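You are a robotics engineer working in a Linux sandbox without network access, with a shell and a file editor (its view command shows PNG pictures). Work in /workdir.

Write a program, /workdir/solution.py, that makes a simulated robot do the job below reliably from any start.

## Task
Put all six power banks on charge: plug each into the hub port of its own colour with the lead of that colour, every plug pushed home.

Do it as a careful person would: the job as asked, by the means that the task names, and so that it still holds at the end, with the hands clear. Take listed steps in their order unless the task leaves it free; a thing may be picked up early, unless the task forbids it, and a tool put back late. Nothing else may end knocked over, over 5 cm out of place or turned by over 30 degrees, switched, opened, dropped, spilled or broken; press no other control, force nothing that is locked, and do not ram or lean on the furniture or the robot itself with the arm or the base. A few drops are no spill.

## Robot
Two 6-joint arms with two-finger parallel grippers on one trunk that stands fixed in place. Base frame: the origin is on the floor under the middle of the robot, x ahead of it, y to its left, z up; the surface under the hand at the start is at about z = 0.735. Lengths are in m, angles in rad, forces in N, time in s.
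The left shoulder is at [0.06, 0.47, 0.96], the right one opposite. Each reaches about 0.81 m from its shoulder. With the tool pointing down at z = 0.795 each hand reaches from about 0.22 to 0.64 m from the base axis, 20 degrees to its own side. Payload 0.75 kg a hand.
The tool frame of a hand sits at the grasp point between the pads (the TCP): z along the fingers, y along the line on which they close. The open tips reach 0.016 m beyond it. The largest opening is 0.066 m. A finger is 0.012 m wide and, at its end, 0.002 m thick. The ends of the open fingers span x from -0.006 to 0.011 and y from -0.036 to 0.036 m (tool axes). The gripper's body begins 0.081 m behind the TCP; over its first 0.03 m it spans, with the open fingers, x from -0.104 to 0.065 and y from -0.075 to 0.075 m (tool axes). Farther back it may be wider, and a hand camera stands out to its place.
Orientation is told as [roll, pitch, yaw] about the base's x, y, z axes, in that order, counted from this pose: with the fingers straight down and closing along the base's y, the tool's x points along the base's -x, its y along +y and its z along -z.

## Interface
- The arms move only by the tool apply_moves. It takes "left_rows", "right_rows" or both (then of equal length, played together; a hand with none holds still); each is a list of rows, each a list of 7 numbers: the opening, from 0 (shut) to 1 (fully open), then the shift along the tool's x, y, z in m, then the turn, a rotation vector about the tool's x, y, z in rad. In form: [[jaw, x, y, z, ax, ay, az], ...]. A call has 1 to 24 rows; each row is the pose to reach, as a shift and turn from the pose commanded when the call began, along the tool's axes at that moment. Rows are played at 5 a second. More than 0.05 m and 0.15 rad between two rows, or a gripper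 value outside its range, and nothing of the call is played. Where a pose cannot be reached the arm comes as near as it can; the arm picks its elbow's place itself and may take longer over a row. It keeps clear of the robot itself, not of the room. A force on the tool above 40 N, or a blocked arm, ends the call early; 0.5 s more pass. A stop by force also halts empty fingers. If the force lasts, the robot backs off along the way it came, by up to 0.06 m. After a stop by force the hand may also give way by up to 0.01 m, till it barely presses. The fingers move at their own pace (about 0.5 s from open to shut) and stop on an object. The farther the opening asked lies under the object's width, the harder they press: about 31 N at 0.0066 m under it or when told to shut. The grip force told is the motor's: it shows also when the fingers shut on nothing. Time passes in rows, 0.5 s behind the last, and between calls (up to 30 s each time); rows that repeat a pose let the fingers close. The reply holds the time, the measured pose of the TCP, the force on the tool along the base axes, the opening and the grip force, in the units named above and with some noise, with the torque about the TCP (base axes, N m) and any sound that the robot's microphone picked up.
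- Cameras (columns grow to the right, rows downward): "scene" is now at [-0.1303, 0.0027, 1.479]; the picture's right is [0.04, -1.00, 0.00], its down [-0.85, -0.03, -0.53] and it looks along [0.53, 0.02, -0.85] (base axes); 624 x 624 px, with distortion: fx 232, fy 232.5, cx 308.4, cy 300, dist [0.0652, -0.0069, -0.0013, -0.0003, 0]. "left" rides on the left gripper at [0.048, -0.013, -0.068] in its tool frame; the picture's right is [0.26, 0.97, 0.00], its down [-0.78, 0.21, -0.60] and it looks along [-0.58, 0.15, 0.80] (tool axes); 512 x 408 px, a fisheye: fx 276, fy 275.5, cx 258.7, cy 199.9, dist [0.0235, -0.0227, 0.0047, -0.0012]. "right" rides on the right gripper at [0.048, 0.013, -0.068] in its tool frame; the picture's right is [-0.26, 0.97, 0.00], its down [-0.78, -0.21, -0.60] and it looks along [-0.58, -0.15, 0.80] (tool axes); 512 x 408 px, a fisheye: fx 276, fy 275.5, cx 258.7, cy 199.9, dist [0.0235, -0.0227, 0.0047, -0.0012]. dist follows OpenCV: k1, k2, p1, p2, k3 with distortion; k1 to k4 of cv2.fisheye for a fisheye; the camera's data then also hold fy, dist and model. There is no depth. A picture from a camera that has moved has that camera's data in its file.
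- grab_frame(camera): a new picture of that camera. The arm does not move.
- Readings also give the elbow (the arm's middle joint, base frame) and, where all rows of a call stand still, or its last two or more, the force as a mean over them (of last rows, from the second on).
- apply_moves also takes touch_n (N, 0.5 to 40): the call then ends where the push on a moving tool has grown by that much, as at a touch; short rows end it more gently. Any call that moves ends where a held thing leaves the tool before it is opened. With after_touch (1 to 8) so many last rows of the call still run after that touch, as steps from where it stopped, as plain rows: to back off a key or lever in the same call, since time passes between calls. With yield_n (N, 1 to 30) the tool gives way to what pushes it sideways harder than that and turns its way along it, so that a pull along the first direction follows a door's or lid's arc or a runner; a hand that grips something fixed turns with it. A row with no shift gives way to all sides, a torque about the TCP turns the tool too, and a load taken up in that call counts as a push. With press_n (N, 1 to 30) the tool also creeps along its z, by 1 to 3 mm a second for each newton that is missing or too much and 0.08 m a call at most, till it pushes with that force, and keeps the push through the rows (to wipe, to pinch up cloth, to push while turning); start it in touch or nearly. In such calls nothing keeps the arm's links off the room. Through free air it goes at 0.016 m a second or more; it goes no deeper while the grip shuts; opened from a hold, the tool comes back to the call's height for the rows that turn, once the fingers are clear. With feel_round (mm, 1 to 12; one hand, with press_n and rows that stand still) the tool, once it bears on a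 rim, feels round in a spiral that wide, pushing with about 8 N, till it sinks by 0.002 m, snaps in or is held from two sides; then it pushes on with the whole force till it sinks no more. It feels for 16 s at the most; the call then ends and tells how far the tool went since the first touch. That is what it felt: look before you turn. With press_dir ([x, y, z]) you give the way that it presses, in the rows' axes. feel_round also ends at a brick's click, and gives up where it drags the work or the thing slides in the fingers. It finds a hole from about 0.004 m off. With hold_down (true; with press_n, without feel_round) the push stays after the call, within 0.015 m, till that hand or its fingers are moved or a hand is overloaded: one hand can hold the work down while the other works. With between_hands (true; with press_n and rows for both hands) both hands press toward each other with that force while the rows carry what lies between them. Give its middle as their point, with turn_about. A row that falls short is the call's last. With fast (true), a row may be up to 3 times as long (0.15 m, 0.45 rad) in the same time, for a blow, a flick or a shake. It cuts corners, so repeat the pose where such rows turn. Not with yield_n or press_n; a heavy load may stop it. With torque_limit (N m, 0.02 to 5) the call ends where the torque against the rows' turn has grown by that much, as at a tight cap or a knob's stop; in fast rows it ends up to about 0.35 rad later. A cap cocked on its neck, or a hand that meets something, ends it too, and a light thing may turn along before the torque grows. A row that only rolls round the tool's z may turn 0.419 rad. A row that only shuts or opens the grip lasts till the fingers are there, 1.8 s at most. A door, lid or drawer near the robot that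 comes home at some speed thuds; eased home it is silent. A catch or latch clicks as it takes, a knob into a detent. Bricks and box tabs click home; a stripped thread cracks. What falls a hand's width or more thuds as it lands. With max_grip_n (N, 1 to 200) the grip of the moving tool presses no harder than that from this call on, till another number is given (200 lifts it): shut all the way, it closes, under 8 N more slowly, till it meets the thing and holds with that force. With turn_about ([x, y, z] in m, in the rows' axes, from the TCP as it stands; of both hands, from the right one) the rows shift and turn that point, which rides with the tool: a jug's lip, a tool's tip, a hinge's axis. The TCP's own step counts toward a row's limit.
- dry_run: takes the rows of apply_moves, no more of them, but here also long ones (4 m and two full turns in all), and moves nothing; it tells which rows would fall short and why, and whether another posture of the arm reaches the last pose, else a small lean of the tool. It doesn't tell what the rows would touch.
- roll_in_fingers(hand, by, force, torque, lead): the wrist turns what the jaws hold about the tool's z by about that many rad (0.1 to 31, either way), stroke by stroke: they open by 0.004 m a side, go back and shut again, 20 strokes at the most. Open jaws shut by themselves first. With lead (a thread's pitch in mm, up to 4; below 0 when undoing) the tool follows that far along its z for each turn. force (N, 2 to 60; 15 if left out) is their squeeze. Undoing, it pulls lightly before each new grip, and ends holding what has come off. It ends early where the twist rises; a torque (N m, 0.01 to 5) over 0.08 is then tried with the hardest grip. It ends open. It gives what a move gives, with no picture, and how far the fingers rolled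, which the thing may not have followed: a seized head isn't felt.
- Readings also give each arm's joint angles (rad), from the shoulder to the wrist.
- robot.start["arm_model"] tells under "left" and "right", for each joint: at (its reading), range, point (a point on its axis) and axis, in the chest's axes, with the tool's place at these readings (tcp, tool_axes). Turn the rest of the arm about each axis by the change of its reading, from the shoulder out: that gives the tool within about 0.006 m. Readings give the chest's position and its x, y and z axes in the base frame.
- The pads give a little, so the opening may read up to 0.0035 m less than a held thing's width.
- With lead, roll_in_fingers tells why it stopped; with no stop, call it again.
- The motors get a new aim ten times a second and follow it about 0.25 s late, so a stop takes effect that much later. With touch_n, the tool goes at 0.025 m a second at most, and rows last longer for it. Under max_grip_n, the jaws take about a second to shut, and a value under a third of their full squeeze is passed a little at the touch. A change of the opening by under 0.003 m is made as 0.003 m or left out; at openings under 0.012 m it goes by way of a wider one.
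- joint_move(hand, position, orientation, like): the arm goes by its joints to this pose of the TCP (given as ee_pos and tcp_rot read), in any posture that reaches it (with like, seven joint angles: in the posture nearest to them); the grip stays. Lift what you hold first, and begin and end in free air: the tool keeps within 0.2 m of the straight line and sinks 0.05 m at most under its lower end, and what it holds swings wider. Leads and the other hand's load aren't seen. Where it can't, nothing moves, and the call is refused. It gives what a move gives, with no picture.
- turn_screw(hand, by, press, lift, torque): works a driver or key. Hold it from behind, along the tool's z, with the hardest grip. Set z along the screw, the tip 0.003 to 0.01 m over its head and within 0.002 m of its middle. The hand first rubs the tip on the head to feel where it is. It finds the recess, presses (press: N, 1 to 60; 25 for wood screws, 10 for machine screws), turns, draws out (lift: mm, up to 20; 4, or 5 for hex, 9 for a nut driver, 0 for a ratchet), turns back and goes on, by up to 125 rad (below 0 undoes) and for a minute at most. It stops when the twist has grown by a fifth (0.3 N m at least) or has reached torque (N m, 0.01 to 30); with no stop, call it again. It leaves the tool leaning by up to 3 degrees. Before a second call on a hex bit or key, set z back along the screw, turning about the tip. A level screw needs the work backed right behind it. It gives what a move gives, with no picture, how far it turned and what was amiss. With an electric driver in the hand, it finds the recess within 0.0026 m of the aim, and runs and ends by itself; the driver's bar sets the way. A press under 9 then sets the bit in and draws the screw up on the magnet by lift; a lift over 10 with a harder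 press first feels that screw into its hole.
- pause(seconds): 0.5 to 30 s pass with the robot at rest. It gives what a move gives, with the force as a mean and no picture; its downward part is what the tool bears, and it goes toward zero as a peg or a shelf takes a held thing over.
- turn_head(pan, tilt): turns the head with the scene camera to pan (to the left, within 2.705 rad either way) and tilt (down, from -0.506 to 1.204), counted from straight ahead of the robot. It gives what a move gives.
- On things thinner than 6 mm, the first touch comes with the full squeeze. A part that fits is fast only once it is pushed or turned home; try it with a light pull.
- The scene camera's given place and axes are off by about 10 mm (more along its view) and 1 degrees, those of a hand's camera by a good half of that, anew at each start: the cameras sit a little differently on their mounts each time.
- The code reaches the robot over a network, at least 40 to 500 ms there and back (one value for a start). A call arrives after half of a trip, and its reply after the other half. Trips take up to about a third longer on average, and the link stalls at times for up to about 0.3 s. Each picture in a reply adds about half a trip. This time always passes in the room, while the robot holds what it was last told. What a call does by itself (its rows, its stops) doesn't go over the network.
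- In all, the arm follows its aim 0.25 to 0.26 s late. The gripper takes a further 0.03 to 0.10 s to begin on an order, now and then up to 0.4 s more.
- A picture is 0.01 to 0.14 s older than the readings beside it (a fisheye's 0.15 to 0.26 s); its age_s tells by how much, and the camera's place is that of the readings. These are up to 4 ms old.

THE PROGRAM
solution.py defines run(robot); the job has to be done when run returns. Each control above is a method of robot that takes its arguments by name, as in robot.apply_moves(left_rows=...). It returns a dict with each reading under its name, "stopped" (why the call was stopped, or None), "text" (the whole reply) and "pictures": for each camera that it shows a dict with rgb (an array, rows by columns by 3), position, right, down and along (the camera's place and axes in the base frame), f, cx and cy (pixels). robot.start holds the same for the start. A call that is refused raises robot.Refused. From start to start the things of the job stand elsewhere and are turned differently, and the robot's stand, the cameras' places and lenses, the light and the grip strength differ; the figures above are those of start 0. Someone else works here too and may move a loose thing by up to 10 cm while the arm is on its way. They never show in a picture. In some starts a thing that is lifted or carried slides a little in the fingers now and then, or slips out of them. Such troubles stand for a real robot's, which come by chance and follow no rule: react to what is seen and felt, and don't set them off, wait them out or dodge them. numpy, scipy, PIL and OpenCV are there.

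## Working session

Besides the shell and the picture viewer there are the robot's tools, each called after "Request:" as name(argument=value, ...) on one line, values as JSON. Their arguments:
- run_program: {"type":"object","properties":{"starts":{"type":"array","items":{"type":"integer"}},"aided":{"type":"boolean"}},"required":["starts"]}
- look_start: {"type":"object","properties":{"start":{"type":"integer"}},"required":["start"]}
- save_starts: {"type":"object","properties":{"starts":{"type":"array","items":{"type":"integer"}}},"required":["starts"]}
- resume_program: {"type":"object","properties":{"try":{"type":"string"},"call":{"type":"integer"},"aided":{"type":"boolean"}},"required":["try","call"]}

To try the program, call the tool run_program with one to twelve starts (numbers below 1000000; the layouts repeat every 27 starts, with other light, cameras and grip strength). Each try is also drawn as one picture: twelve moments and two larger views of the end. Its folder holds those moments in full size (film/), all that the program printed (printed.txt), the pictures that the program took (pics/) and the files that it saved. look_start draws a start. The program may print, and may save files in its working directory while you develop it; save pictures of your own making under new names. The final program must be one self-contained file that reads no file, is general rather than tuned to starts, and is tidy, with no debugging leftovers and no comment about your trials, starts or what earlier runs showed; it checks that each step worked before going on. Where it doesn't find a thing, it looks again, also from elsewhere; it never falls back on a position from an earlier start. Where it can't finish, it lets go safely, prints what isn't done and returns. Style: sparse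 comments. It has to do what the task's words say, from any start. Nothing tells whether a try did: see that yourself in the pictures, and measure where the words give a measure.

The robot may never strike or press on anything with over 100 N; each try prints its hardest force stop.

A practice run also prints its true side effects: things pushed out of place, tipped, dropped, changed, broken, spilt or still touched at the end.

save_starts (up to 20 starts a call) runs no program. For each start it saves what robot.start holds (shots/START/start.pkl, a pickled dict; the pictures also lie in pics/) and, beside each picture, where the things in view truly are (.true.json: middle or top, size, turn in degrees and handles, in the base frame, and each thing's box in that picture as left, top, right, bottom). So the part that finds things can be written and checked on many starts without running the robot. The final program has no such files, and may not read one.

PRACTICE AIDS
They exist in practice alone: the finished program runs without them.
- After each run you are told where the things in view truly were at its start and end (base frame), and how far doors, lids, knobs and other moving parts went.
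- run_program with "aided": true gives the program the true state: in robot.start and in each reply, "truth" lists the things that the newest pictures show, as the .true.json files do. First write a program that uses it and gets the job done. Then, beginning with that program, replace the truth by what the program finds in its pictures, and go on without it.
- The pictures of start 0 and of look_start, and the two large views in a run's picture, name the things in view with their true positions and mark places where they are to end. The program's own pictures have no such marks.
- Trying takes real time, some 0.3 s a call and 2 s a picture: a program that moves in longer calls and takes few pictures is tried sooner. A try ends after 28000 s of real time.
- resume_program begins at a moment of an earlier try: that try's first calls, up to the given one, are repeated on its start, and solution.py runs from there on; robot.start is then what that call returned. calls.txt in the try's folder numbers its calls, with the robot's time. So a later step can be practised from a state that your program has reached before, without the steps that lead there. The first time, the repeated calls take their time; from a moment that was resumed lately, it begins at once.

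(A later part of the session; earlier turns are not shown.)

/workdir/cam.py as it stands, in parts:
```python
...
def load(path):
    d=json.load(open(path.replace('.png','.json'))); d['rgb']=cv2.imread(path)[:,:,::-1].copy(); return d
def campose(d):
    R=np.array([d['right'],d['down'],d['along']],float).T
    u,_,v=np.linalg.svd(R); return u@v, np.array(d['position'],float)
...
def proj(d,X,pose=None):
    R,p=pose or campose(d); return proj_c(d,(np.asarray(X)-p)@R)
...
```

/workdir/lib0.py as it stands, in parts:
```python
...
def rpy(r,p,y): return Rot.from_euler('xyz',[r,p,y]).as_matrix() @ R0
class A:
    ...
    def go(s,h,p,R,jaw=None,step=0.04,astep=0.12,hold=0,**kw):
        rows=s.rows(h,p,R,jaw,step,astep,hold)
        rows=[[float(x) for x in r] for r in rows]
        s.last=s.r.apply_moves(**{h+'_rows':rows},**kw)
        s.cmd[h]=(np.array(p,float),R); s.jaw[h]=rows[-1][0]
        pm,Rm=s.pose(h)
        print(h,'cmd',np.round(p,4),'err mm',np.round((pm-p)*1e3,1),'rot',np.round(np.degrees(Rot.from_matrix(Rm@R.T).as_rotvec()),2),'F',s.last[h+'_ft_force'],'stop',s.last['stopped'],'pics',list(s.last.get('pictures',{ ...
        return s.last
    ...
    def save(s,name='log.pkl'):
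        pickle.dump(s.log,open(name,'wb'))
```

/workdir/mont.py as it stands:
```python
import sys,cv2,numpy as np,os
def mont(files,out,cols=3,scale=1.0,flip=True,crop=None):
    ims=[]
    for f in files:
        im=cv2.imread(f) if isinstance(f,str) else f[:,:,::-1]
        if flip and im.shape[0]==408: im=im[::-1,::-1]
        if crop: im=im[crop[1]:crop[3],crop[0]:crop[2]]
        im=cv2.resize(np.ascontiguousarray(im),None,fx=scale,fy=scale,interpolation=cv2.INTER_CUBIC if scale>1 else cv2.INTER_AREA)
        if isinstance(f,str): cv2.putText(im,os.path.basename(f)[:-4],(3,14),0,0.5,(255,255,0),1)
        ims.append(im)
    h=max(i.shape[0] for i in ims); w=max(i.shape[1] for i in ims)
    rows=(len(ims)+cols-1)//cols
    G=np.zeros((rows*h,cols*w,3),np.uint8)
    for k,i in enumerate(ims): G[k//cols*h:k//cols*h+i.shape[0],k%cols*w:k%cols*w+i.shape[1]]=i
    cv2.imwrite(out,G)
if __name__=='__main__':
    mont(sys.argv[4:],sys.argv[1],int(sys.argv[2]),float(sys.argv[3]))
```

```bash
cd /workdir; python3 -c "
import pickle
for r in ['004_start0','006_start0']:
  L=pickle.load(open(f'runs/{r}/log.pkl','rb'))
  for tag,cam,r,last in L[-3:]:
    print(cam,[t['name'] for t in r['truth']])
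print(r['truth'][:3])
"

```

```text
left ['short red lead', 'wide red plug', 'narrow red plug', 'short yellow lead', 'wide yellow plug', 'narrow yellow plug', 'short green lead', 'wide green plug', 'narrow green plug', 'short blue lead', 'wide blue plug', 'narrow blue plug', 'short pink lead', 'wide pink plug', 'narrow pink plug', 'short white lead']
scene ['short red lead', 'wide red plug', 'narrow red plug', 'short yellow lead', 'wide yellow plug', 'narrow yellow plug', 'short green lead', 'wide green plug', 'narrow green plug', 'short blue lead', 'wide blue plug', 'narrow blue plug', 'short pink lead', 'wide pink plug', 'narrow pink plug', 'short white lead']
left ['short red lead', 'wide red plug', 'narrow red plug', 'short yellow lead', 'wide yellow plug', 'narrow yellow plug', 'short green lead', 'wide green plug', 'narrow green plug', 'short blue lead', 'wide blue plug', 'narrow blue plug', 'short pink lead', 'wide pink plug', 'narrow pink plug', 'short white lead']
right ['short red lead', 'wide red plug', 'narrow red plug', 'short yellow lead', 'wide yellow plug', 'narrow yellow plug', 'short green lead', 'wide green plug', 'narrow green plug', 'short blue lead', 'wide blue plug', 'narrow blue plug', 'short pink lead', 'wide pink plug', 'narrow pink plug', 'short white lead']
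left ['short red lead', 'wide red plug', 'narrow red plug', 'short yellow lead', 'wide yellow plug', 'narrow yellow plug', 'short green lead', 'wide green plug', 'narrow green plug', 'short blue lead', 'wide blue plug', 'narrow blue plug', 'short pink lead', 'wide pink plug', 'narrow pink plug', 'short white lead']
right ['short red lead', 'wide red plug', 'narrow red plug', 'short yellow lead', 'wide yellow plug', 'narrow yellow plug', 'short green lead', 'wide green plug', 'narrow green plug', 'short blue lead', 'wide blue plug', 'narrow blue plug', 'short pink lead', 'wide pink plug', 'narrow pink plug', 'short white lead']
[{'name': 'short red lead', 'centre': [0.365, 0.239, 0.744], 'corners': [[0.315, 0.246, 0.742], [0.317, 0.221, 0.738], [0.417, 0.224, 0.77], [0.421, 0.271, 0.739]], 'top_z': 0.77}, {'name': 'wide red plug', 'centre': [0.434, 0.222, 0.783], 'size': [0.016, 0.008, 0.045], 'yaw': -97.0, 'tilt': 126, 'foot_top_z': [0.766, 0.799]}, {'name': 'narrow red plug', 'centre': [0.437, 0.28, 0.739], 'size': [0.012, 0.008, 0.038], 'yaw': -58.0, 'tilt': 90, 'foot_top_z': [0.735, 0.743]}]
```

```bash
cd /workdir; cat lib0.py > solution.py; cat >> solution.py <<'EOF'
def run(robot):
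    a=A(robot)
    a.go('right',[0.35,-0.35,1.05],rpy(0,0,0))
    a.go('right',[0.45,-0.45,1.15],rpy(0,-1.4,0)); a.pic('right')
    robot.turn_head(pan=0,tilt=-0.5); a.pic('scene')
    seen={}
    def pic():
        a.last=robot.pause(seconds=0.5)
        r=a.pic('left')
        for t in r['truth']: seen[t['name']]=t
    a.go('left',[0.50,0.05,0.90],rpy(0,0,0)); pic()
    a.go('left',[0.52,0.05,0.86],rpy(0,0,0)); pic()
    a.go('left',[0.45,0.05,0.86],rpy(0,-0.5,0)); pic()
    a.go('left',[0.36,0.05,0.84],rpy(0,-0.6,0)); pic()
    a.go('left',[0.38,0.05,0.80],rpy(0,-0.6,0)); pic()
    a.go('left',[0.39,0.12,0.80],rpy(0,-0.6,0)); pic()
    a.go('left',[0.39,0.19,0.80],rpy(0,-0.6,0)); pic()
    a.go('left',[0.34,0.12,0.80],rpy(0,-0.6,0)); pic()
    a.go('left',[0.38,0.0,0.80],rpy(0,-0.6,0)); pic()
    a.go('left',[0.38,-0.05,0.80],rpy(0,-0.6,0)); pic()
    a.go('left',[0.38,-0.05,0.85],rpy(0,-0.6,0)); pic()
    a.go('left',[0.45,-0.05,0.83],rpy(0,-0.6,0)); pic()
    a.go('left',[0.46,0.05,0.83],rpy(0,-0.6,0)); pic()
    a.go('left',[0.47,0.15,0.83],rpy(0,-0.6,0)); pic()
    a.go('left',[0.47,0.22,0.86],rpy(0,-0.3,-0.7)); pic()
    for k,t in seen.items():
        if 'lead' not in k and 'plug' not in k: print({a:b for a,b in t.items()})
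    a.save()
EOF
```

```text
(no output)
```

Request:
run_program(starts=[0], aided=true)

```text
start 0: the program ran to its end; ended at 46 s after 50 calls; force stops 0; side effects: none; picture: runs/007_start0/film.png
truly, at the start (base frame, m): short red lead middle [0.46, 0.337, 0.737]; wide red plug middle [0.535, 0.378, 0.739], turned -75.0 degrees; narrow red plug middle [0.546, 0.34, 0.739], turned -75.0 degrees; short yellow lead middle [0.275, 0.21, 0.737]; wide yellow plug middle [0.348, 0.255, 0.739], turned -71.0 degrees; narrow yellow plug middle [0.361, 0.217, 0.739], turned -71.0 degrees; short green lead middle [0.428, 0.53, 0.737]; wide green plug middle [0.512, 0.513, 0.739], turned -115.0 degrees; narrow green plug middle [0.495, 0.477, 0.739], turned -115.0 degrees; short blue lead middle [0.455, -0.352, 0.738]; wide blue plug middle [0.515, -0.29, 0.74], turned -57.0 degrees; narrow blue plug middle [0.536, -0.324, 0.739], turned -59.0 degrees; short pink lead middle [0.508, -0.287, 0.737]; wide pink plug middle [0.591, -0.269, 0.739], turned -92.0 degrees; narrow pink plug middle [0.591, -0.309, 0.739], turned -91.0 degrees; short white lead middle [0.353, -0.184, 0.737]
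truly, at the end (base frame, m): short red lead middle [0.46, 0.337, 0.737]; wide red plug middle [0.535, 0.378, 0.739], turned -75.0 degrees; narrow red plug middle [0.546, 0.34, 0.739], turned -75.0 degrees; short yellow lead middle [0.275, 0.21, 0.737]; wide yellow plug middle [0.348, 0.255, 0.739], turned -71.0 degrees; narrow yellow plug middle [0.361, 0.217, 0.739], turned -71.0 degrees; short green lead middle [0.428, 0.53, 0.737]; wide green plug middle [0.512, 0.513, 0.739], turned -115.0 degrees; narrow green plug middle [0.495, 0.477, 0.739], turned -115.0 degrees; short white lead middle [0.353, -0.184, 0.737]; red power bank middle [0.54, 0.191, 0.809], turned -97.0 degrees; yellow power bank middle [0.533, 0.135, 0.809], turned -97.0 degrees; green power bank middle [0.525, 0.08, 0.809], turned -97.0 degrees; charging hub middle [0.505, 0.068, 0.78], turned -97.0 degrees; blue power bank middle [0.518, 0.024, 0.809], turned -97.0 degrees; pink power bank middle [0.511, -0.031, 0.809], turned -97.0 degrees
one pics [] t 15.6
left cmd [0.36 0.05 0.84] err mm [-23.6  26.7  38.4] rot [1.23 0.16 0.04] F [5.0, -11.2, -3.4] stop None pics [] t 18.0
left cmd [0.38 0.05 0.8 ] err mm [-23.1  27.6  50.5] rot [ 0.   -0.52  0.  ] F [0.7, 0.0, 4.3] stop None pics [] t 20.3
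left cmd [0.39 0.12 0.8 ] err mm [-23.7  27.6  40.7] rot [0.9  0.05 0.1 ] F [4.8, -8.6, -4.2] stop None pics [] t 22.5
left cmd [0.39 0.19 0.8 ] err mm [-22.5  25.6  42.4] rot [ 0.66 -0.    0.17] F [4.9, -7.4, -5.3] stop None pics [] t 24.8
left cmd [0.34 0.12 0.8 ] err mm [-23.8  28.5  47.3] rot [ 0.23 -0.52 -0.52] F [-2.7, 6.1, 2.2] stop None pics [] t 27.2
left cmd [0.38 0.   0.8 ] err mm [-22.1  29.4  47.2] rot [ 0.33 -0.52 -0.06] F [-2.9, 9.8, 1.4] stop None pics [] t 29.9
left cmd [ 0.38 -0.05  0.8 ] err mm [-23.5  28.1  46.4] rot [ 0.52 -0.52 -0.16] F [-5.0, 13.4, 1.9] stop None pics [] t 32.1
left cmd [ 0.38 -0.05  0.85] err mm [-24.1  29.4  29.4] rot [1.99 0.09 0.04] F [1.4, -1.4, -5.8] stop None pics [] t 34.4
left cmd [ 0.45 -0.05  0.83] err mm [-25.   30.1  47.2] rot [ 0.71 -0.29  0.26] F [-6.1, 13.9, 0.1] stop None pics [] t 36.6
left cmd [0.46 0.05 0.83] err mm [-25.9  26.8  35. ] rot [1.14 0.45 0.08] F [7.5, -12.0, -4.3] stop None pics [] t 39.1
left cmd [0.47 0.15 0.83] err mm [-25.1  27.2  40.7] rot [0.66 0.46 0.45] F [7.5, -8.3, -3.6] stop None pics [] t 41.5
left cmd [0.47 0.22 0.86] err mm [-28.3  27.2  37.2] rot [ 0.53  0.97 -0.07] F [1.3, -0.8, -6.5] stop None pics [] t 44.8
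{'name': 'green power bank', 'centre': [0.525, 0.08, 0.809], 'size': [0.024, 0.096, 0.024], 'yaw': -97.0, 'tilt': 0, 'foot_top_z': [0.797, 0.821]}
{'name': 'yellow power bank', 'centre': [0.533, 0.135, 0.809], 'size': [0.024, 0.096, 0.024], 'yaw': -97.0, 'tilt': 0, 'foot_top_z': [0.797, 0.821]}
{'name': 'charging hub', 'centre': [0.505, 0.068, 0.78], 'size': [0.37, 0.16, 0.09], 'yaw': -97.0, 'tilt': 0, 'foot_top_z': [0.735, 0.825]}
{'name': 'red power bank', 'centre': [0.54, 0.191, 0.809], 'size': [0.024, 0.096, 0.024], 'yaw': -97.0, 'tilt': 0, 'foot_top_z': [0.797, 0.821]}
{'name': 'pink power bank', 'centre': [0.511, -0.031, 0.809], 'size': [0.024, 0.096, 0.024], 'yaw': -97.0, 'tilt': 0, 'foot_top_z': [0.797, 0.821]}
{'name': 'white power bank', 'centre': [0.504, -0.087, 0.809], 'size': [0.024, 0.096, 0.024], 'yaw': -97.0, 'tilt': 0, 'foot_top_z': [0.797, 0.821]}
{'name': 'blue power bank', 'centre': [0.518, 0.024, 0.809], 'size': [0.024, 0.096, 0.024], 'yaw': -97.0, 'tilt': 0, 'foot_top_z': [0.797, 0.821]}
```

```bash
cd /workdir; r=$(ls -d runs/* | tail -1); grep name $r/printed.txt; python3 mont.py tmp/a.png 4 0.95 $(ls $r/pics/*left.png | grep -v 000_)
```

```text
{'name': 'green power bank', 'centre': [0.525, 0.08, 0.809], 'size': [0.024, 0.096, 0.024], 'yaw': -97.0, 'tilt': 0, 'foot_top_z': [0.797, 0.821]}
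{'name': 'yellow power bank', 'centre': [0.533, 0.135, 0.809], 'size': [0.024, 0.096, 0.024], 'yaw': -97.0, 'tilt': 0, 'foot_top_z': [0.797, 0.821]}
{'name': 'charging hub', 'centre': [0.505, 0.068, 0.78], 'size': [0.37, 0.16, 0.09], 'yaw': -97.0, 'tilt': 0, 'foot_top_z': [0.735, 0.825]}
{'name': 'red power bank', 'centre': [0.54, 0.191, 0.809], 'size': [0.024, 0.096, 0.024], 'yaw': -97.0, 'tilt': 0, 'foot_top_z': [0.797, 0.821]}
{'name': 'pink power bank', 'centre': [0.511, -0.031, 0.809], 'size': [0.024, 0.096, 0.024], 'yaw': -97.0, 'tilt': 0, 'foot_top_z': [0.797, 0.821]}
{'name': 'white power bank', 'centre': [0.504, -0.087, 0.809], 'size': [0.024, 0.096, 0.024], 'yaw': -97.0, 'tilt': 0, 'foot_top_z': [0.797, 0.821]}
{'name': 'blue power bank', 'centre': [0.518, 0.024, 0.809], 'size': [0.024, 0.096, 0.024], 'yaw': -97.0, 'tilt': 0, 'foot_top_z': [0.797, 0.821]}
```

View /workdir/tmp/a.png

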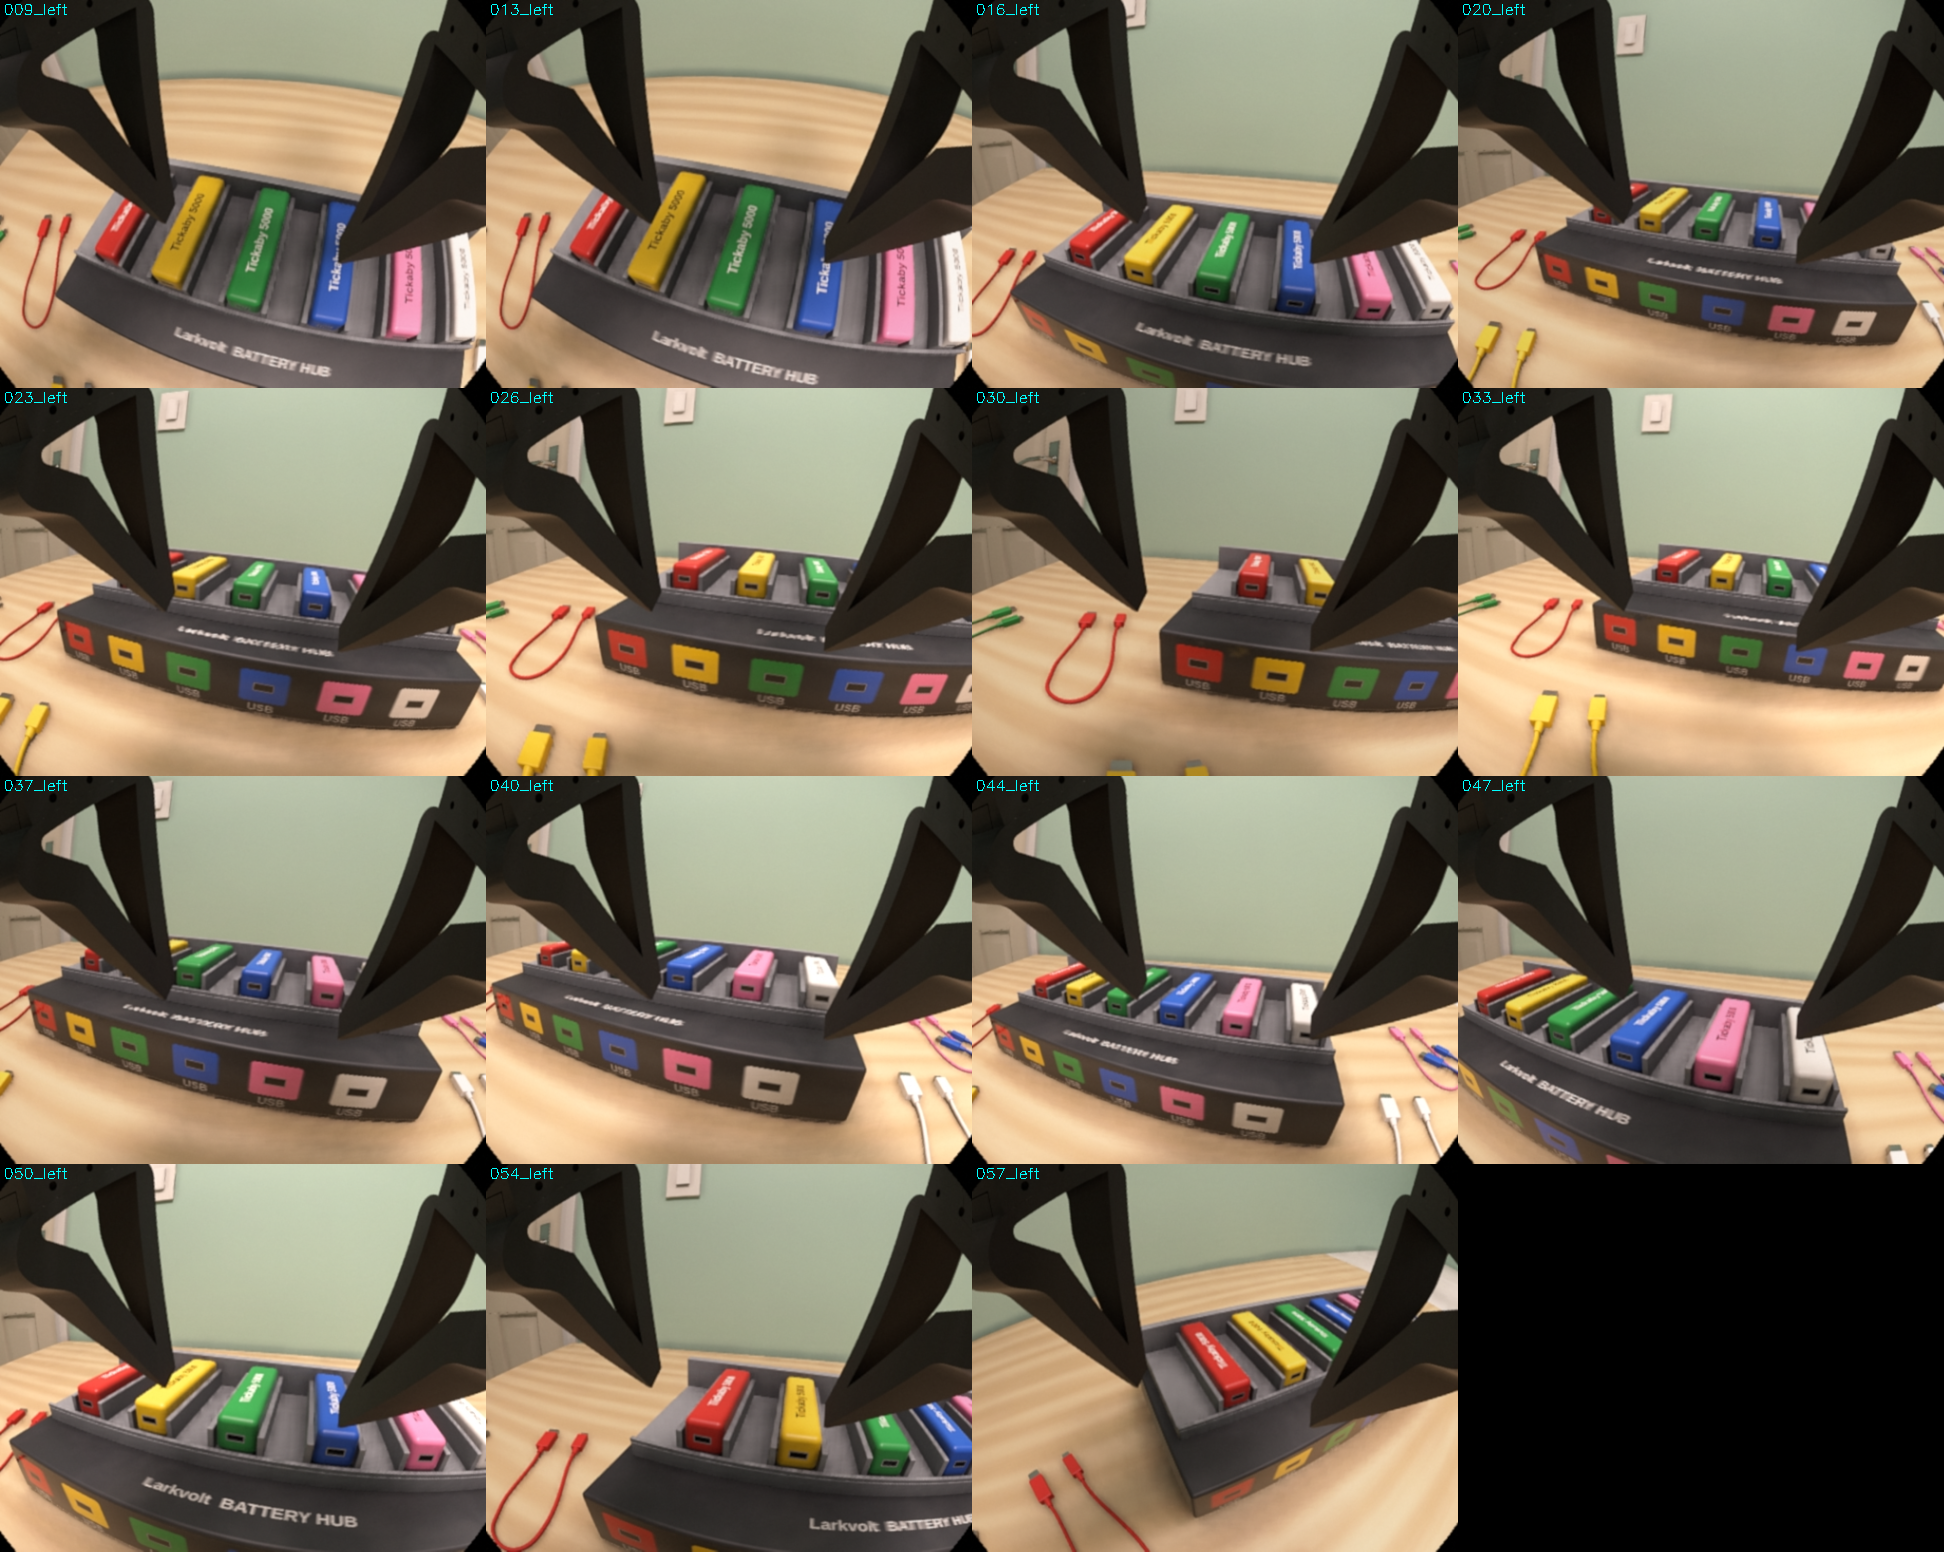

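```bash
cd /workdir; r=$(ls -d runs/* | tail -1); head -8 $r/printed.txt
```

```text
right cmd [ 0.35 -0.35  1.05] err mm [ 1.5  1.8 -3.5] rot [ 0.4   0.17 -0.23] F [8.2, 2.8, 1.6] stop None pics [] t 2.4
right cmd [ 0.45 -0.45  1.15] err mm [-4.1  1.  -0.3] rot [ 1.81  1.98 -0.21] F [1.3, 1.9, 1.3] stop None pics [] t 5.6
left cmd [0.5  0.05 0.9 ] err mm [-11.1  25.   17. ] rot [ 0.52  0.29 -0.29] F [-3.0, 3.9, 0.6] stop None pics [] t 10.4
left cmd [0.52 0.05 0.86] err mm [-25.7  23.2  48.8] rot [-0.   -0.4  -0.17] F [-0.3, -0.4, 1.4] stop None pics [] t 12.5
left cmd [0.45 0.05 0.86] err mm [-25.7  25.8  36.9] rot [ 1.17  0.97 -0.01] F [9.0, -13.0, -3.8] stop None pics [] t 15.6
left cmd [0.36 0.05 0.84] err mm [-23.6  26.7  38.4] rot [1.23 0.16 0.04] F [5.0, -11.2, -3.4] stop None pics [] t 18.0
left cmd [0.38 0.05 0.8 ] err mm [-23.1  27.6  50.5] rot [ 0.   -0.52  0.  ] F [0.7, 0.0, 4.3] stop None pics [] t 20.3
left cmd [0.39 0.12 0.8 ] err mm [-23.7  27.6  40.7] rot [0.9  0.05 0.1 ] F [4.8, -8.6, -4.2] stop None pics [] t 22.5
```

```bash
cd /workdir; python3 -c "
import cv2,numpy as np
a=cv2.imread('runs/004_start0/pics/012_left.png')[::-1,::-1][50:270,170:420]
b=cv2.imread('runs/007_start0/pics/054_left.png')[::-1,::-1][170:390,150:400]
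cv2.imwrite('tmp/a.png',cv2.resize(np.hstack([a,b]),None,fx=3.8,fy=3.8,interpolation=cv2.INTER_CUBIC))
"
```

```text
(no output)
```

View /workdir/tmp/a.png

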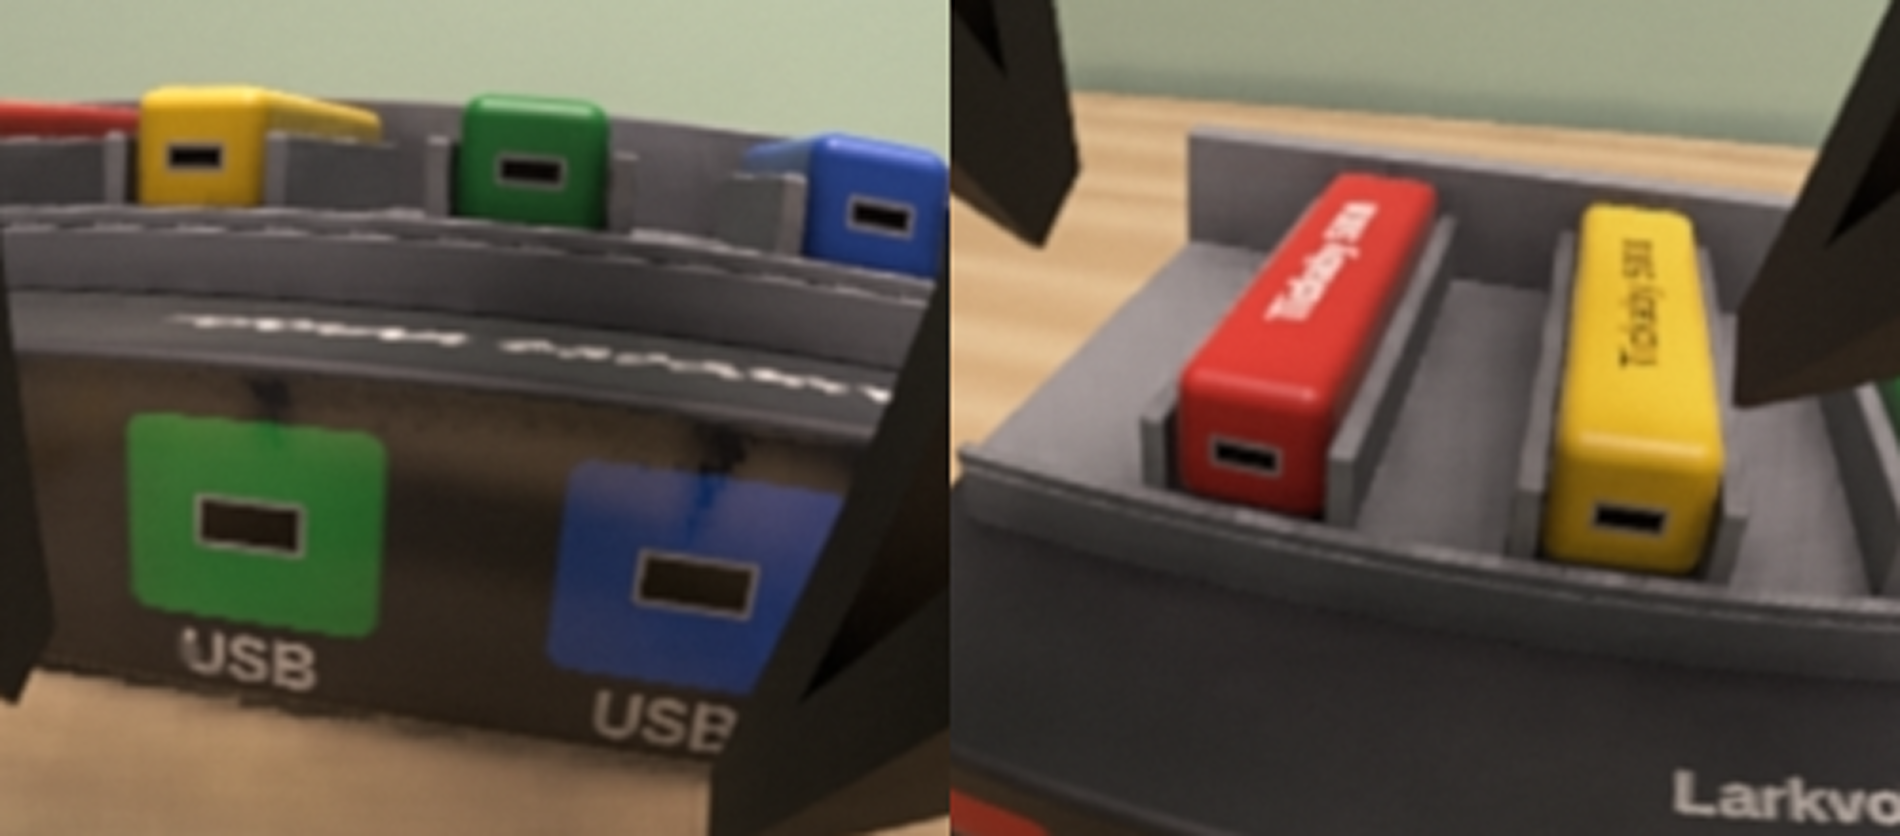

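```bash
cd /workdir; cat > ba0.py <<'EOF'
import numpy as np, cv2, glob
from cam import *
from scipy.spatial.transform import Rotation as Rot
yaw=np.radians(-7); RH=Rot.from_euler('z',yaw).as_matrix(); pH=np.array([0.505,0.068,0.735])+RH@[-0.08,0,0]
def rect_x(d,x,y0,y1,z0,z1,res=0.00025,pose=None):
    Y,Z=np.meshgrid(np.arange(y1,y0,-res),np.arange(z1,z0,-res))
    P=np.stack([np.full_like(Y,x),Y,Z],-1)
    uv=proj(d,P@RH.T+pH,pose).astype(np.float32)
    return cv2.remap(d['rgb'],uv[...,0],uv[...,1],cv2.INTER_CUBIC)
if __name__=='__main__':
    ims=[]
    for n in ['023','026','033','037']:
        d=load(f'runs/007_start0/pics/{n}_left.png')
        im=rect_x(d,0,-0.2,0.2,-0.02,0.07)
        for y in np.arange(-0.2,0.2,0.02): im[:,int(round((0.2-y)/0.00025))-1][::4]=255
        for z in np.arange(-0.01,0.07,0.01): im[int(round((0.07-z)/0.00025))][::4]=255
        ims.append(im)
    cv2.imwrite('tmp/a.png',np.vstack(ims)[:,:,::-1])
EOF
python3 ba0.py
```

```text
(no output)
```

View /workdir/tmp/a.png

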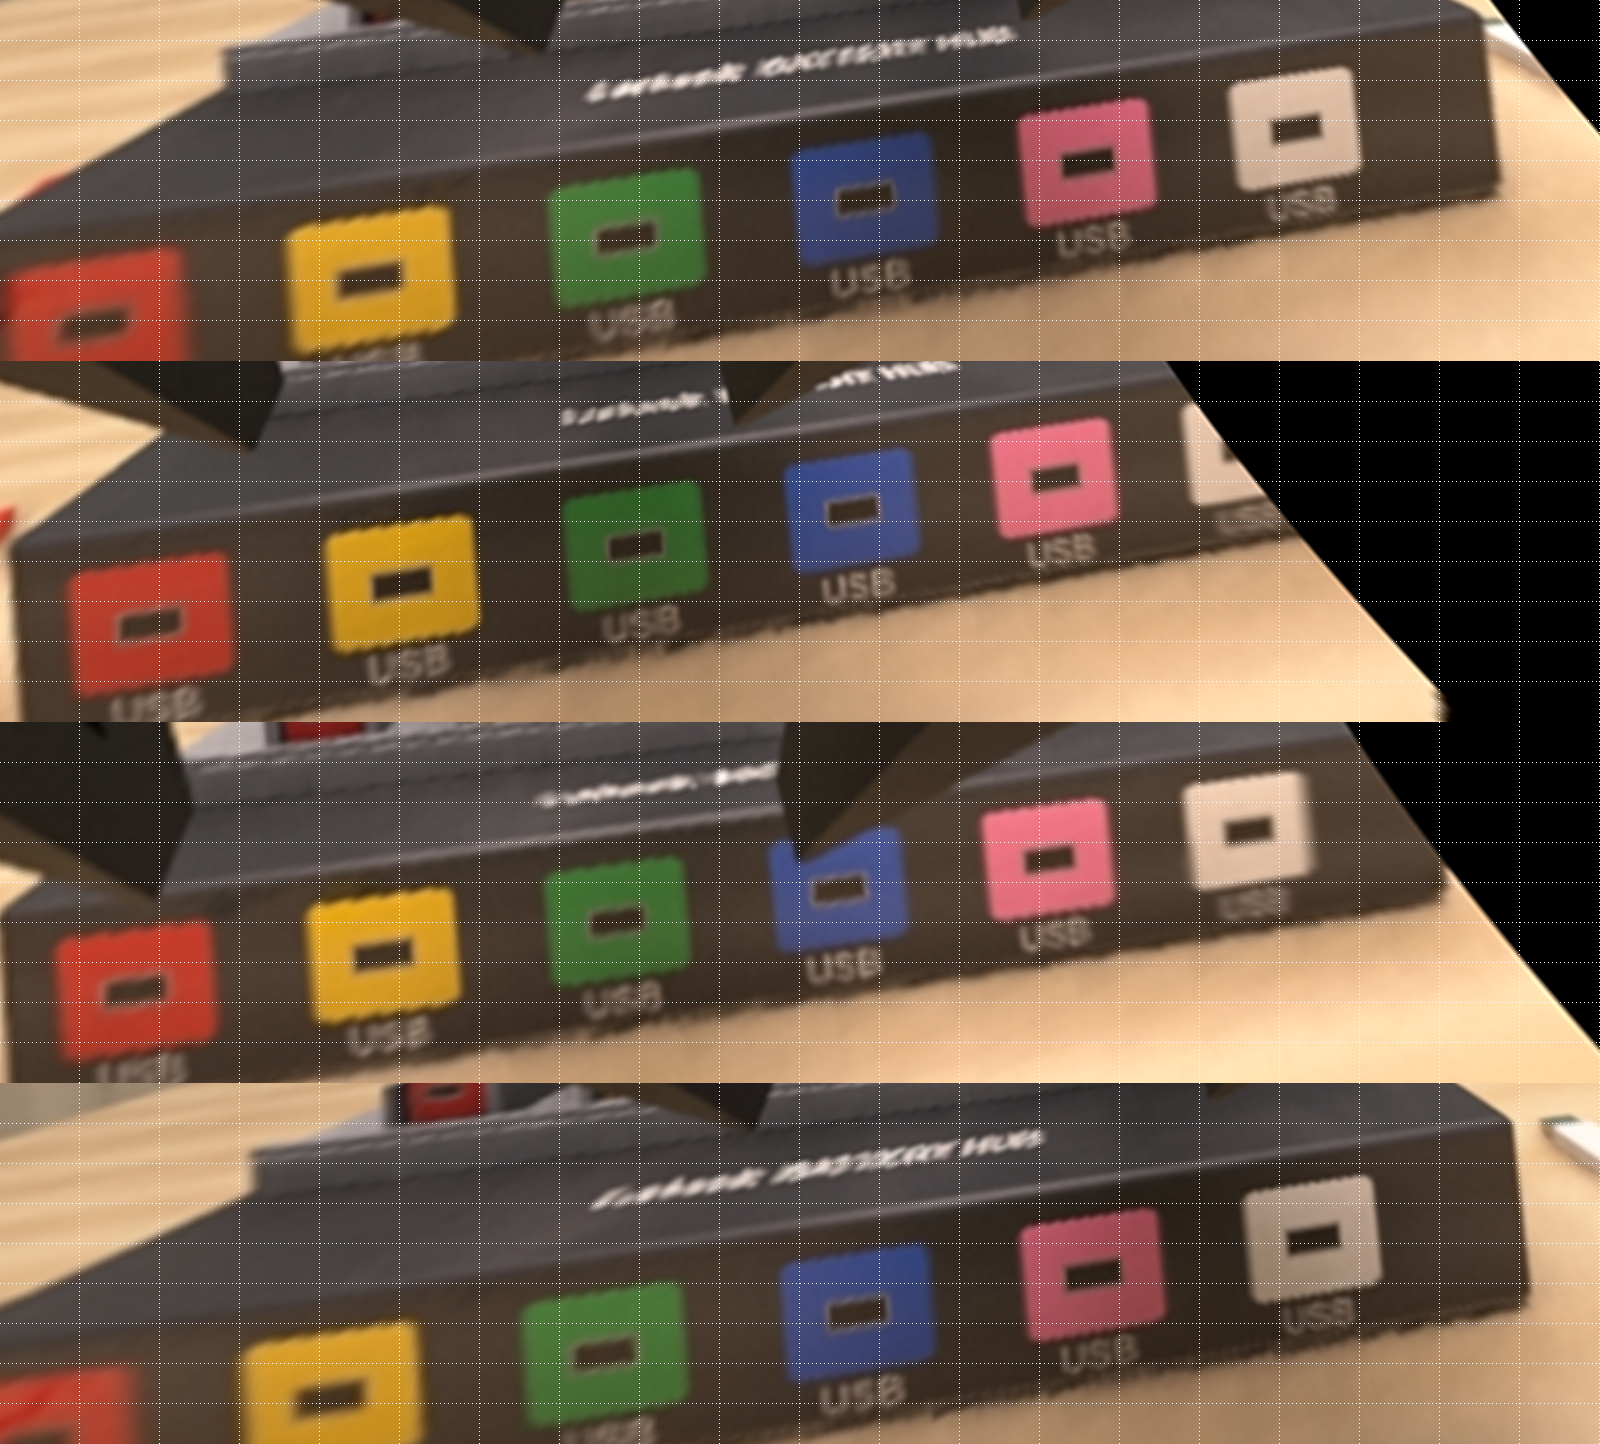

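```bash
cd /workdir; cat > ba1.py <<'EOF'
import numpy as np, cv2, glob, pickle
from cam import *
from scipy.spatial.transform import Rotation as Rot
from scipy.optimize import least_squares
from scipy.ndimage import gaussian_filter1d, map_coordinates
yaw=np.radians(-7); RH=Rot.from_euler('z',yaw).as_matrix(); pH=np.array([0.505,0.068,0.735])+RH@[-0.08,0,0]
COL='red yellow green blue pink white'.split()
W=np.array([[1,-.6,-.6],[.4,.5,-1.2],[-.7,1,-.3],[-.6,-.3,1],[1,-1,.2],[.2,.3,.5]])
def blobs(d):
    im=d['rgb'].astype(float)+5; r,g,b=im[...,0],im[...,1],im[...,2]
    return [(r>2.6*g)&(r>100)&(b<1.2*g),(b<.4*g)&(g>.65*r)&(r>120),(g>1.35*r)&(g>1.4*b),(b>1.6*r)&(b>80),(r>1.6*g)&(b>1.05*g)&(r>130)]
def rect(x,y,z,hw,hh,n,m,cut):
    P=[];N=[]
    for s in (1,-1):
        for t in np.linspace(-1,1,n): P.append([x,y+t*(hw-cut),z+s*hh]); N.append([0,0,s])
        for t in np.linspace(-1,1,m): P.append([x,y+s*hw,z+t*(hh-cut)]); N.append([0,s,0])
    return np.array(P),np.array(N,float)
names=dict(y0=.154,zp=.027,pw=.016,ph=.013,hw=.0068,hh=.003,hz=0,bw=.005,bh=.002,xb=.051,zb=.074,dy=.056,
           **{f'by{i}':0. for i in range(6)},**{f'bx{i}':0. for i in range(6)})
def model(m):
    P=[];N=[];K=[]
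    for i in range(6):
        y=m['y0']-m['dy']*i
        for kind,(p,n) in enumerate([rect(0,y,m['zp'],m['pw'],m['ph'],9,7,.004),rect(0,y,m['zp']+m['hz'],m['hw'],m['hh'],5,2,.0015),
                rect(m['xb']+m[f'bx{i}'],y-.028+m[f'by{i}'],m['zb'],m['bw'],m['bh'],5,2,.001)]):
            P.append(p);N.append(n);K+= [(i,kind)]*len(p)
    return np.vstack(P),np.vstack(N),np.array(K)
def normals(d,P,N,pose):
    T=np.cross(N,[1,0,0]); uv=proj(d,P,pose); t=proj(d,P+1e-4*T,pose)-uv; o=proj(d,P+1e-4*N,pose)-uv
    n=np.stack([t[:,1],-t[:,0]],1); n/=np.linalg.norm(n,axis=1,keepdims=True); n*=np.sign((n*o).sum(1))[:,None]
    return uv,n
def measure(img,uv,n,w,R):
    s=np.arange(-R-2,R+2.01,.25); q=uv[:,None]+s[None,:,None]*n[:,None]
    pr=np.stack([map_coordinates(img[...,c],[q[...,1],q[...,0]],order=3,mode='nearest') for c in range(3)],-1)
    f=(pr*w[:,None]).sum(-1); g=-gaussian_filter1d(f,2,axis=1,order=1)*4
    g2=g[:,8:-8]; k=g2.argmax(1)+8; i=np.arange(len(k))
    a,b,c=g[i,k-1],g[i,k],g[i,k+1]; ok=(b>=a)&(b>=c)&(b>6)
    ok&=(uv[:,0]>3)&(uv[:,0]<img.shape[1]-4)&(uv[:,1]>3)&(uv[:,1]<img.shape[0]-4)
    return s[k]+.25*.5*(a-c)/(a-2*b+c-1e-9),ok,b
def topose(x): return Rot.from_rotvec(x[3:6]).as_matrix(),x[:3]
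def fingers(d):
    im=d['rgb'].astype(float); m=np.zeros(im.shape[:2],np.uint8)
    for poly in ([(0,0),(168,0),(186,215),(175,240),(35,140),(0,135)],[(512,0),(450,25),(352,250),(352,282),(475,240),(512,245)]):
        cv2.fillPoly(m,[np.array([(511-x,407-y) for x,y in poly])],1)
    return m>0
if __name__=='__main__':
    import sys
    lin=len(sys.argv)>1
    files=sorted(glob.glob('runs/007_start0/pics/*_left.png'))[3:]+[f'runs/004_start0/pics/{n}_left.png' for n in ('007','009','012')]
    D=[load(f) for f in files]; m=dict(names); X=[]
    corr=Rot.from_rotvec([0,0,0])
    for d in D:
        d['img']=d['rgb'].astype(float)
        if lin: d['img']=255*(d['img']/255)**2.2
        R,p=campose(d); R=RH.T@R; p=RH.T@(p-pH); x0=np.r_[p,Rot.from_matrix(R).as_rotvec()]
        d['x0']=x0; d['fm']=fingers(d)
        B=[cv2.GaussianBlur(b.astype(np.float32),(0,0),2) for b in blobs(d)]
        pts=[];cs=[]
        for i in range(5):
            y=.154-.056*i
            for a in (-.012,0,.012):
                for b in (-.009,.009): pts.append([0,y+a,.027+b]);cs.append(i)
            for a in (-.008,.008):
                for xx in (.052,.09,.14): pts.append([xx,y-.028+a,.086]);cs.append(i)
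        pts=np.array(pts);cs=np.array(cs);B=np.array(B)
        def sc(x):
            uv=np.round(proj(d,pts,topose(x))).astype(int); ok=(uv[:,0]>=0)&(uv[:,0]<512)&(uv[:,1]>=0)&(uv[:,1]<408)
            return B[cs[ok],uv[ok,1],uv[ok,0]].sum()
        rng=np.random.default_rng(0); best=x0; bs=sc(x0)
        for sig in (1,1,.5,.3,.15):
            c=best
            for _ in range(1500):
                e=rng.normal(size=6)*sig*[.008,.008,.008,.07,.05,.05]
                x=np.r_[c[:3]+e[:3],(Rot.from_rotvec(e[3:])*Rot.from_rotvec(c[3:])).as_rotvec()]; s=sc(x)
                if s>bs: best,bs=x,s
        X.append(best)
    free=[]
    for it,Rng in enumerate([6,4,3,3,2,2,1.5,1.5,1.5]):
        if it==2: free=['pw','ph','hw','hh','hz','bw','bh','xb','zb']+[f'by{i}' for i in range(6)]
        if it==5: free+=[f'bx{i}' for i in range(1,6)]
        P,N,K=model(m); obs=[]
        for d,x in zip(D,X):
            uv,n=normals(d,P,N,topose(x)); w=W[K[:,0]]*np.where(K[:,1]==0,1,-1)[:,None]
            off,ok,b=measure(d['img'],uv,n,w,Rng)
            u=np.clip(np.round(uv).astype(int),0,[511,407]); ok&=~d['fm'][u[:,1],u[:,0]]
            obs.append((uv+off[:,None]*n,n,ok))
        def res(v):
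            mm=dict(m); mm.update(zip(free,v[6*len(D):])); P,_,_=model(mm)
            return np.concatenate([((proj(d,P[ok],topose(v[6*j:6*j+6]))-q[ok])*n[ok]).sum(1) for j,(d,(q,n,ok)) in enumerate(zip(D,obs))])
        v=np.r_[np.concatenate(X),[m[k] for k in free]]
        r=least_squares(res,v,loss='cauchy',f_scale=.25*Rng,x_scale=.001,max_nfev=8)
        X=list(r.x[:6*len(D)].reshape(-1,6)); m.update(zip(free,r.x[6*len(D):]))
        print(it,len(r.fun),np.median(abs(r.fun)))
    print({k:round(float(v)*1e3,2) for k,v in m.items()})
    KK=np.concatenate([K[ok] for _,_,ok in obs])
    for kind in range(3): print(kind,[(round(float(np.median(r.fun[(KK[:,0]==i)&(KK[:,1]==kind)])),2),round(float(np.median(abs(r.fun[(KK[:,0]==i)&(KK[:,1]==kind)]))),2)) for i in range(6)])
    for f,d,x in zip(files,D,X):
        print(f[-12:],np.round(x[:3]*1e3,1),np.round((x[:3]-d['x0'][:3])*1e3,1),np.round(np.degrees((Rot.from_rotvec(x[3:])*Rot.from_rotvec(d['x0'][3:]).inv()).as_rotvec()),2))
    pickle.dump((files,X,m),open('tmp/ba.pkl','wb'))
EOF
time python3 ba1.py; python3 ba1.py lin | sed -n 9,13p
```

```text
0 3506 0.8013028391411672
1 3489 0.4513778407736514
2 3498 0.3273133345208783
3 3492 0.32670697904580553
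4 3453 0.3207122877543596
5 3453 0.3207122877543596
6 3402 0.3048053823317912
7 3430 0.2932659005739269
8 3430 0.2932659005739269
{'y0': 154.0, 'zp': 27.0, 'pw': 16.43, 'ph': 13.23, 'hw': 7.3, 'hh': 3.32, 'hz': -0.28, 'bw': 5.44, 'bh': 2.63, 'xb': 49.49, 'zb': 74.58, 'dy': 56.0, 'by0': 0.3, 'by1': 0.23, 'by2': 0.07, 'by3': 0.1, 'by4': 0.09, 'by5': -0.29, 'bx0': 0.0, 'bx1': -0.17, 'bx2': 0.01, 'bx3': 0.03, 'bx4': -0.08, 'bx5': -0.07}
0 [(-0.11, 0.19), (-0.18, 0.38), (-0.17, 0.26), (-0.16, 0.24), (-0.19, 0.2), (-0.2, 0.22)]
1 [(-0.24, 0.29), (-0.5, 0.5), (-0.11, 0.17), (0.13, 0.19), (0.37, 0.37), (0.51, 0.52)]
2 [(-0.19, 0.38), (-0.37, 0.43), (-0.15, 0.3), (0.23, 0.33), (0.46, 0.46), (0.82, 0.82)]
016_left.png [-82.2 -17.5 194.5] [-9.8  5.5 -4.4] [ 5.02 -3.59 -4.77]
020_left.png [-171.4  -29.2  162. ] [ -7.7   3.8 -10. ] [ 5.32 -4.44 -4.58]
023_left.png [-149.8  -25.7  134.1] [-5.9  4.2 -8.8] [ 5.29 -4.28 -4.76]
026_left.png [-149.6   44.6  124. ] [ -6.5   3.7 -10. ] [ 5.4  -4.57 -4.96]
030_left.png [-155.1  112.   128. ] [-4.4  3.4 -7.9] [ 5.42 -3.47 -5.13]
033_left.png [-198.7   40.6  127. ] [ -6.    5.  -12.9] [ 5.04 -4.87 -5.3 ]
037_left.png [-142.3  -74.2  131.7] [-6.1  4.4 -8.4] [ 5.3  -4.3  -4.55]
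040_left.png [-137.4 -125.   131. ] [-5.7  4.3 -8.3] [ 5.31 -4.27 -4.25]
044_left.png [-140.3 -124.   165.1] [-7.8  4.4 -8.2] [ 5.29 -4.24 -4.1 ]
047_left.png [ -85.1 -129.6  178.1] [-20.5  -8.8   7.5] [ 5.17 -2.95 -4.65]
050_left.png [-71.9 -16.  155.8] [-4.7  5.1 -2.8] [ 5.27 -2.46 -4.64]
054_left.png [-76.5  90.8 163.2] [-7.5 11.1 -1.2] [ 2.38 -3.4  -4.96]
057_left.png [-82.9 225.5 218.2] [-17.8  30.3   3.6] [ 6.81 -3.21 -3.3 ]
007_left.png [-97.3   5.2 184.8] [-7.3  5.5 -1.3] [ 3.17 -2.41 -5.98]
009_left.png [-130.5    6.1  167.8] [-40.9   7.   31.1] [ 0.57 -2.1  -3.83]
012_left.png [-119.2    0.4   67.1] [-2.1  2.3 -6.6] [ 5.02 -2.48 -4.04]
8 2845 0.3132211423640449
{'y0': 154.0, 'zp': 27.0, 'pw': 16.89, 'ph': 13.17, 'hw': 7.26, 'hh': 3.87, 'hz': -0.72, 'bw': 5.42, 'bh': 2.42, 'xb': 49.57, 'zb': 74.14, 'dy': 56.0, 'by0': 0.33, 'by1': 0.12, 'by2': 0.23, 'by3': 0.5, 'by4': -0.19, 'by5': -0.25, 'bx0': 0.0, 'bx1': 0.0, 'bx2': 0.0, 'bx3': 0.0, 'bx4': 0.0, 'bx5': 0.0}
0 [(0.16, 0.37), (0.11, 0.24), (0.11, 0.22), (0.12, 0.24), (0.03, 0.23), (-0.17, 0.28)]
1 [(0.28, 0.46), (0.21, 0.3), (0.22, 0.33), (0.14, 0.55), (0.17, 0.44), (0.25, 0.41)]
2 [(0.23, 0.45), (-0.04, 0.46), (0.07, 0.42), (0.07, 0.54), (0.25, 0.41), (0.02, 0.26)]
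real	0m13.638s
user	0m14.767s
sys	0m0.242s
```

```bash
cd /workdir; python3 mont.py tmp/a.png 6 0.62 $(for s in 1 2 3 4 5 6 7 8 9 10 11 12 13 14 15 16 17 18 19 20 21 22 23 24 25 26 27 28 29 30; do echo shots/$s/pics/000_right.png; done)
```

```text
(no output)
```

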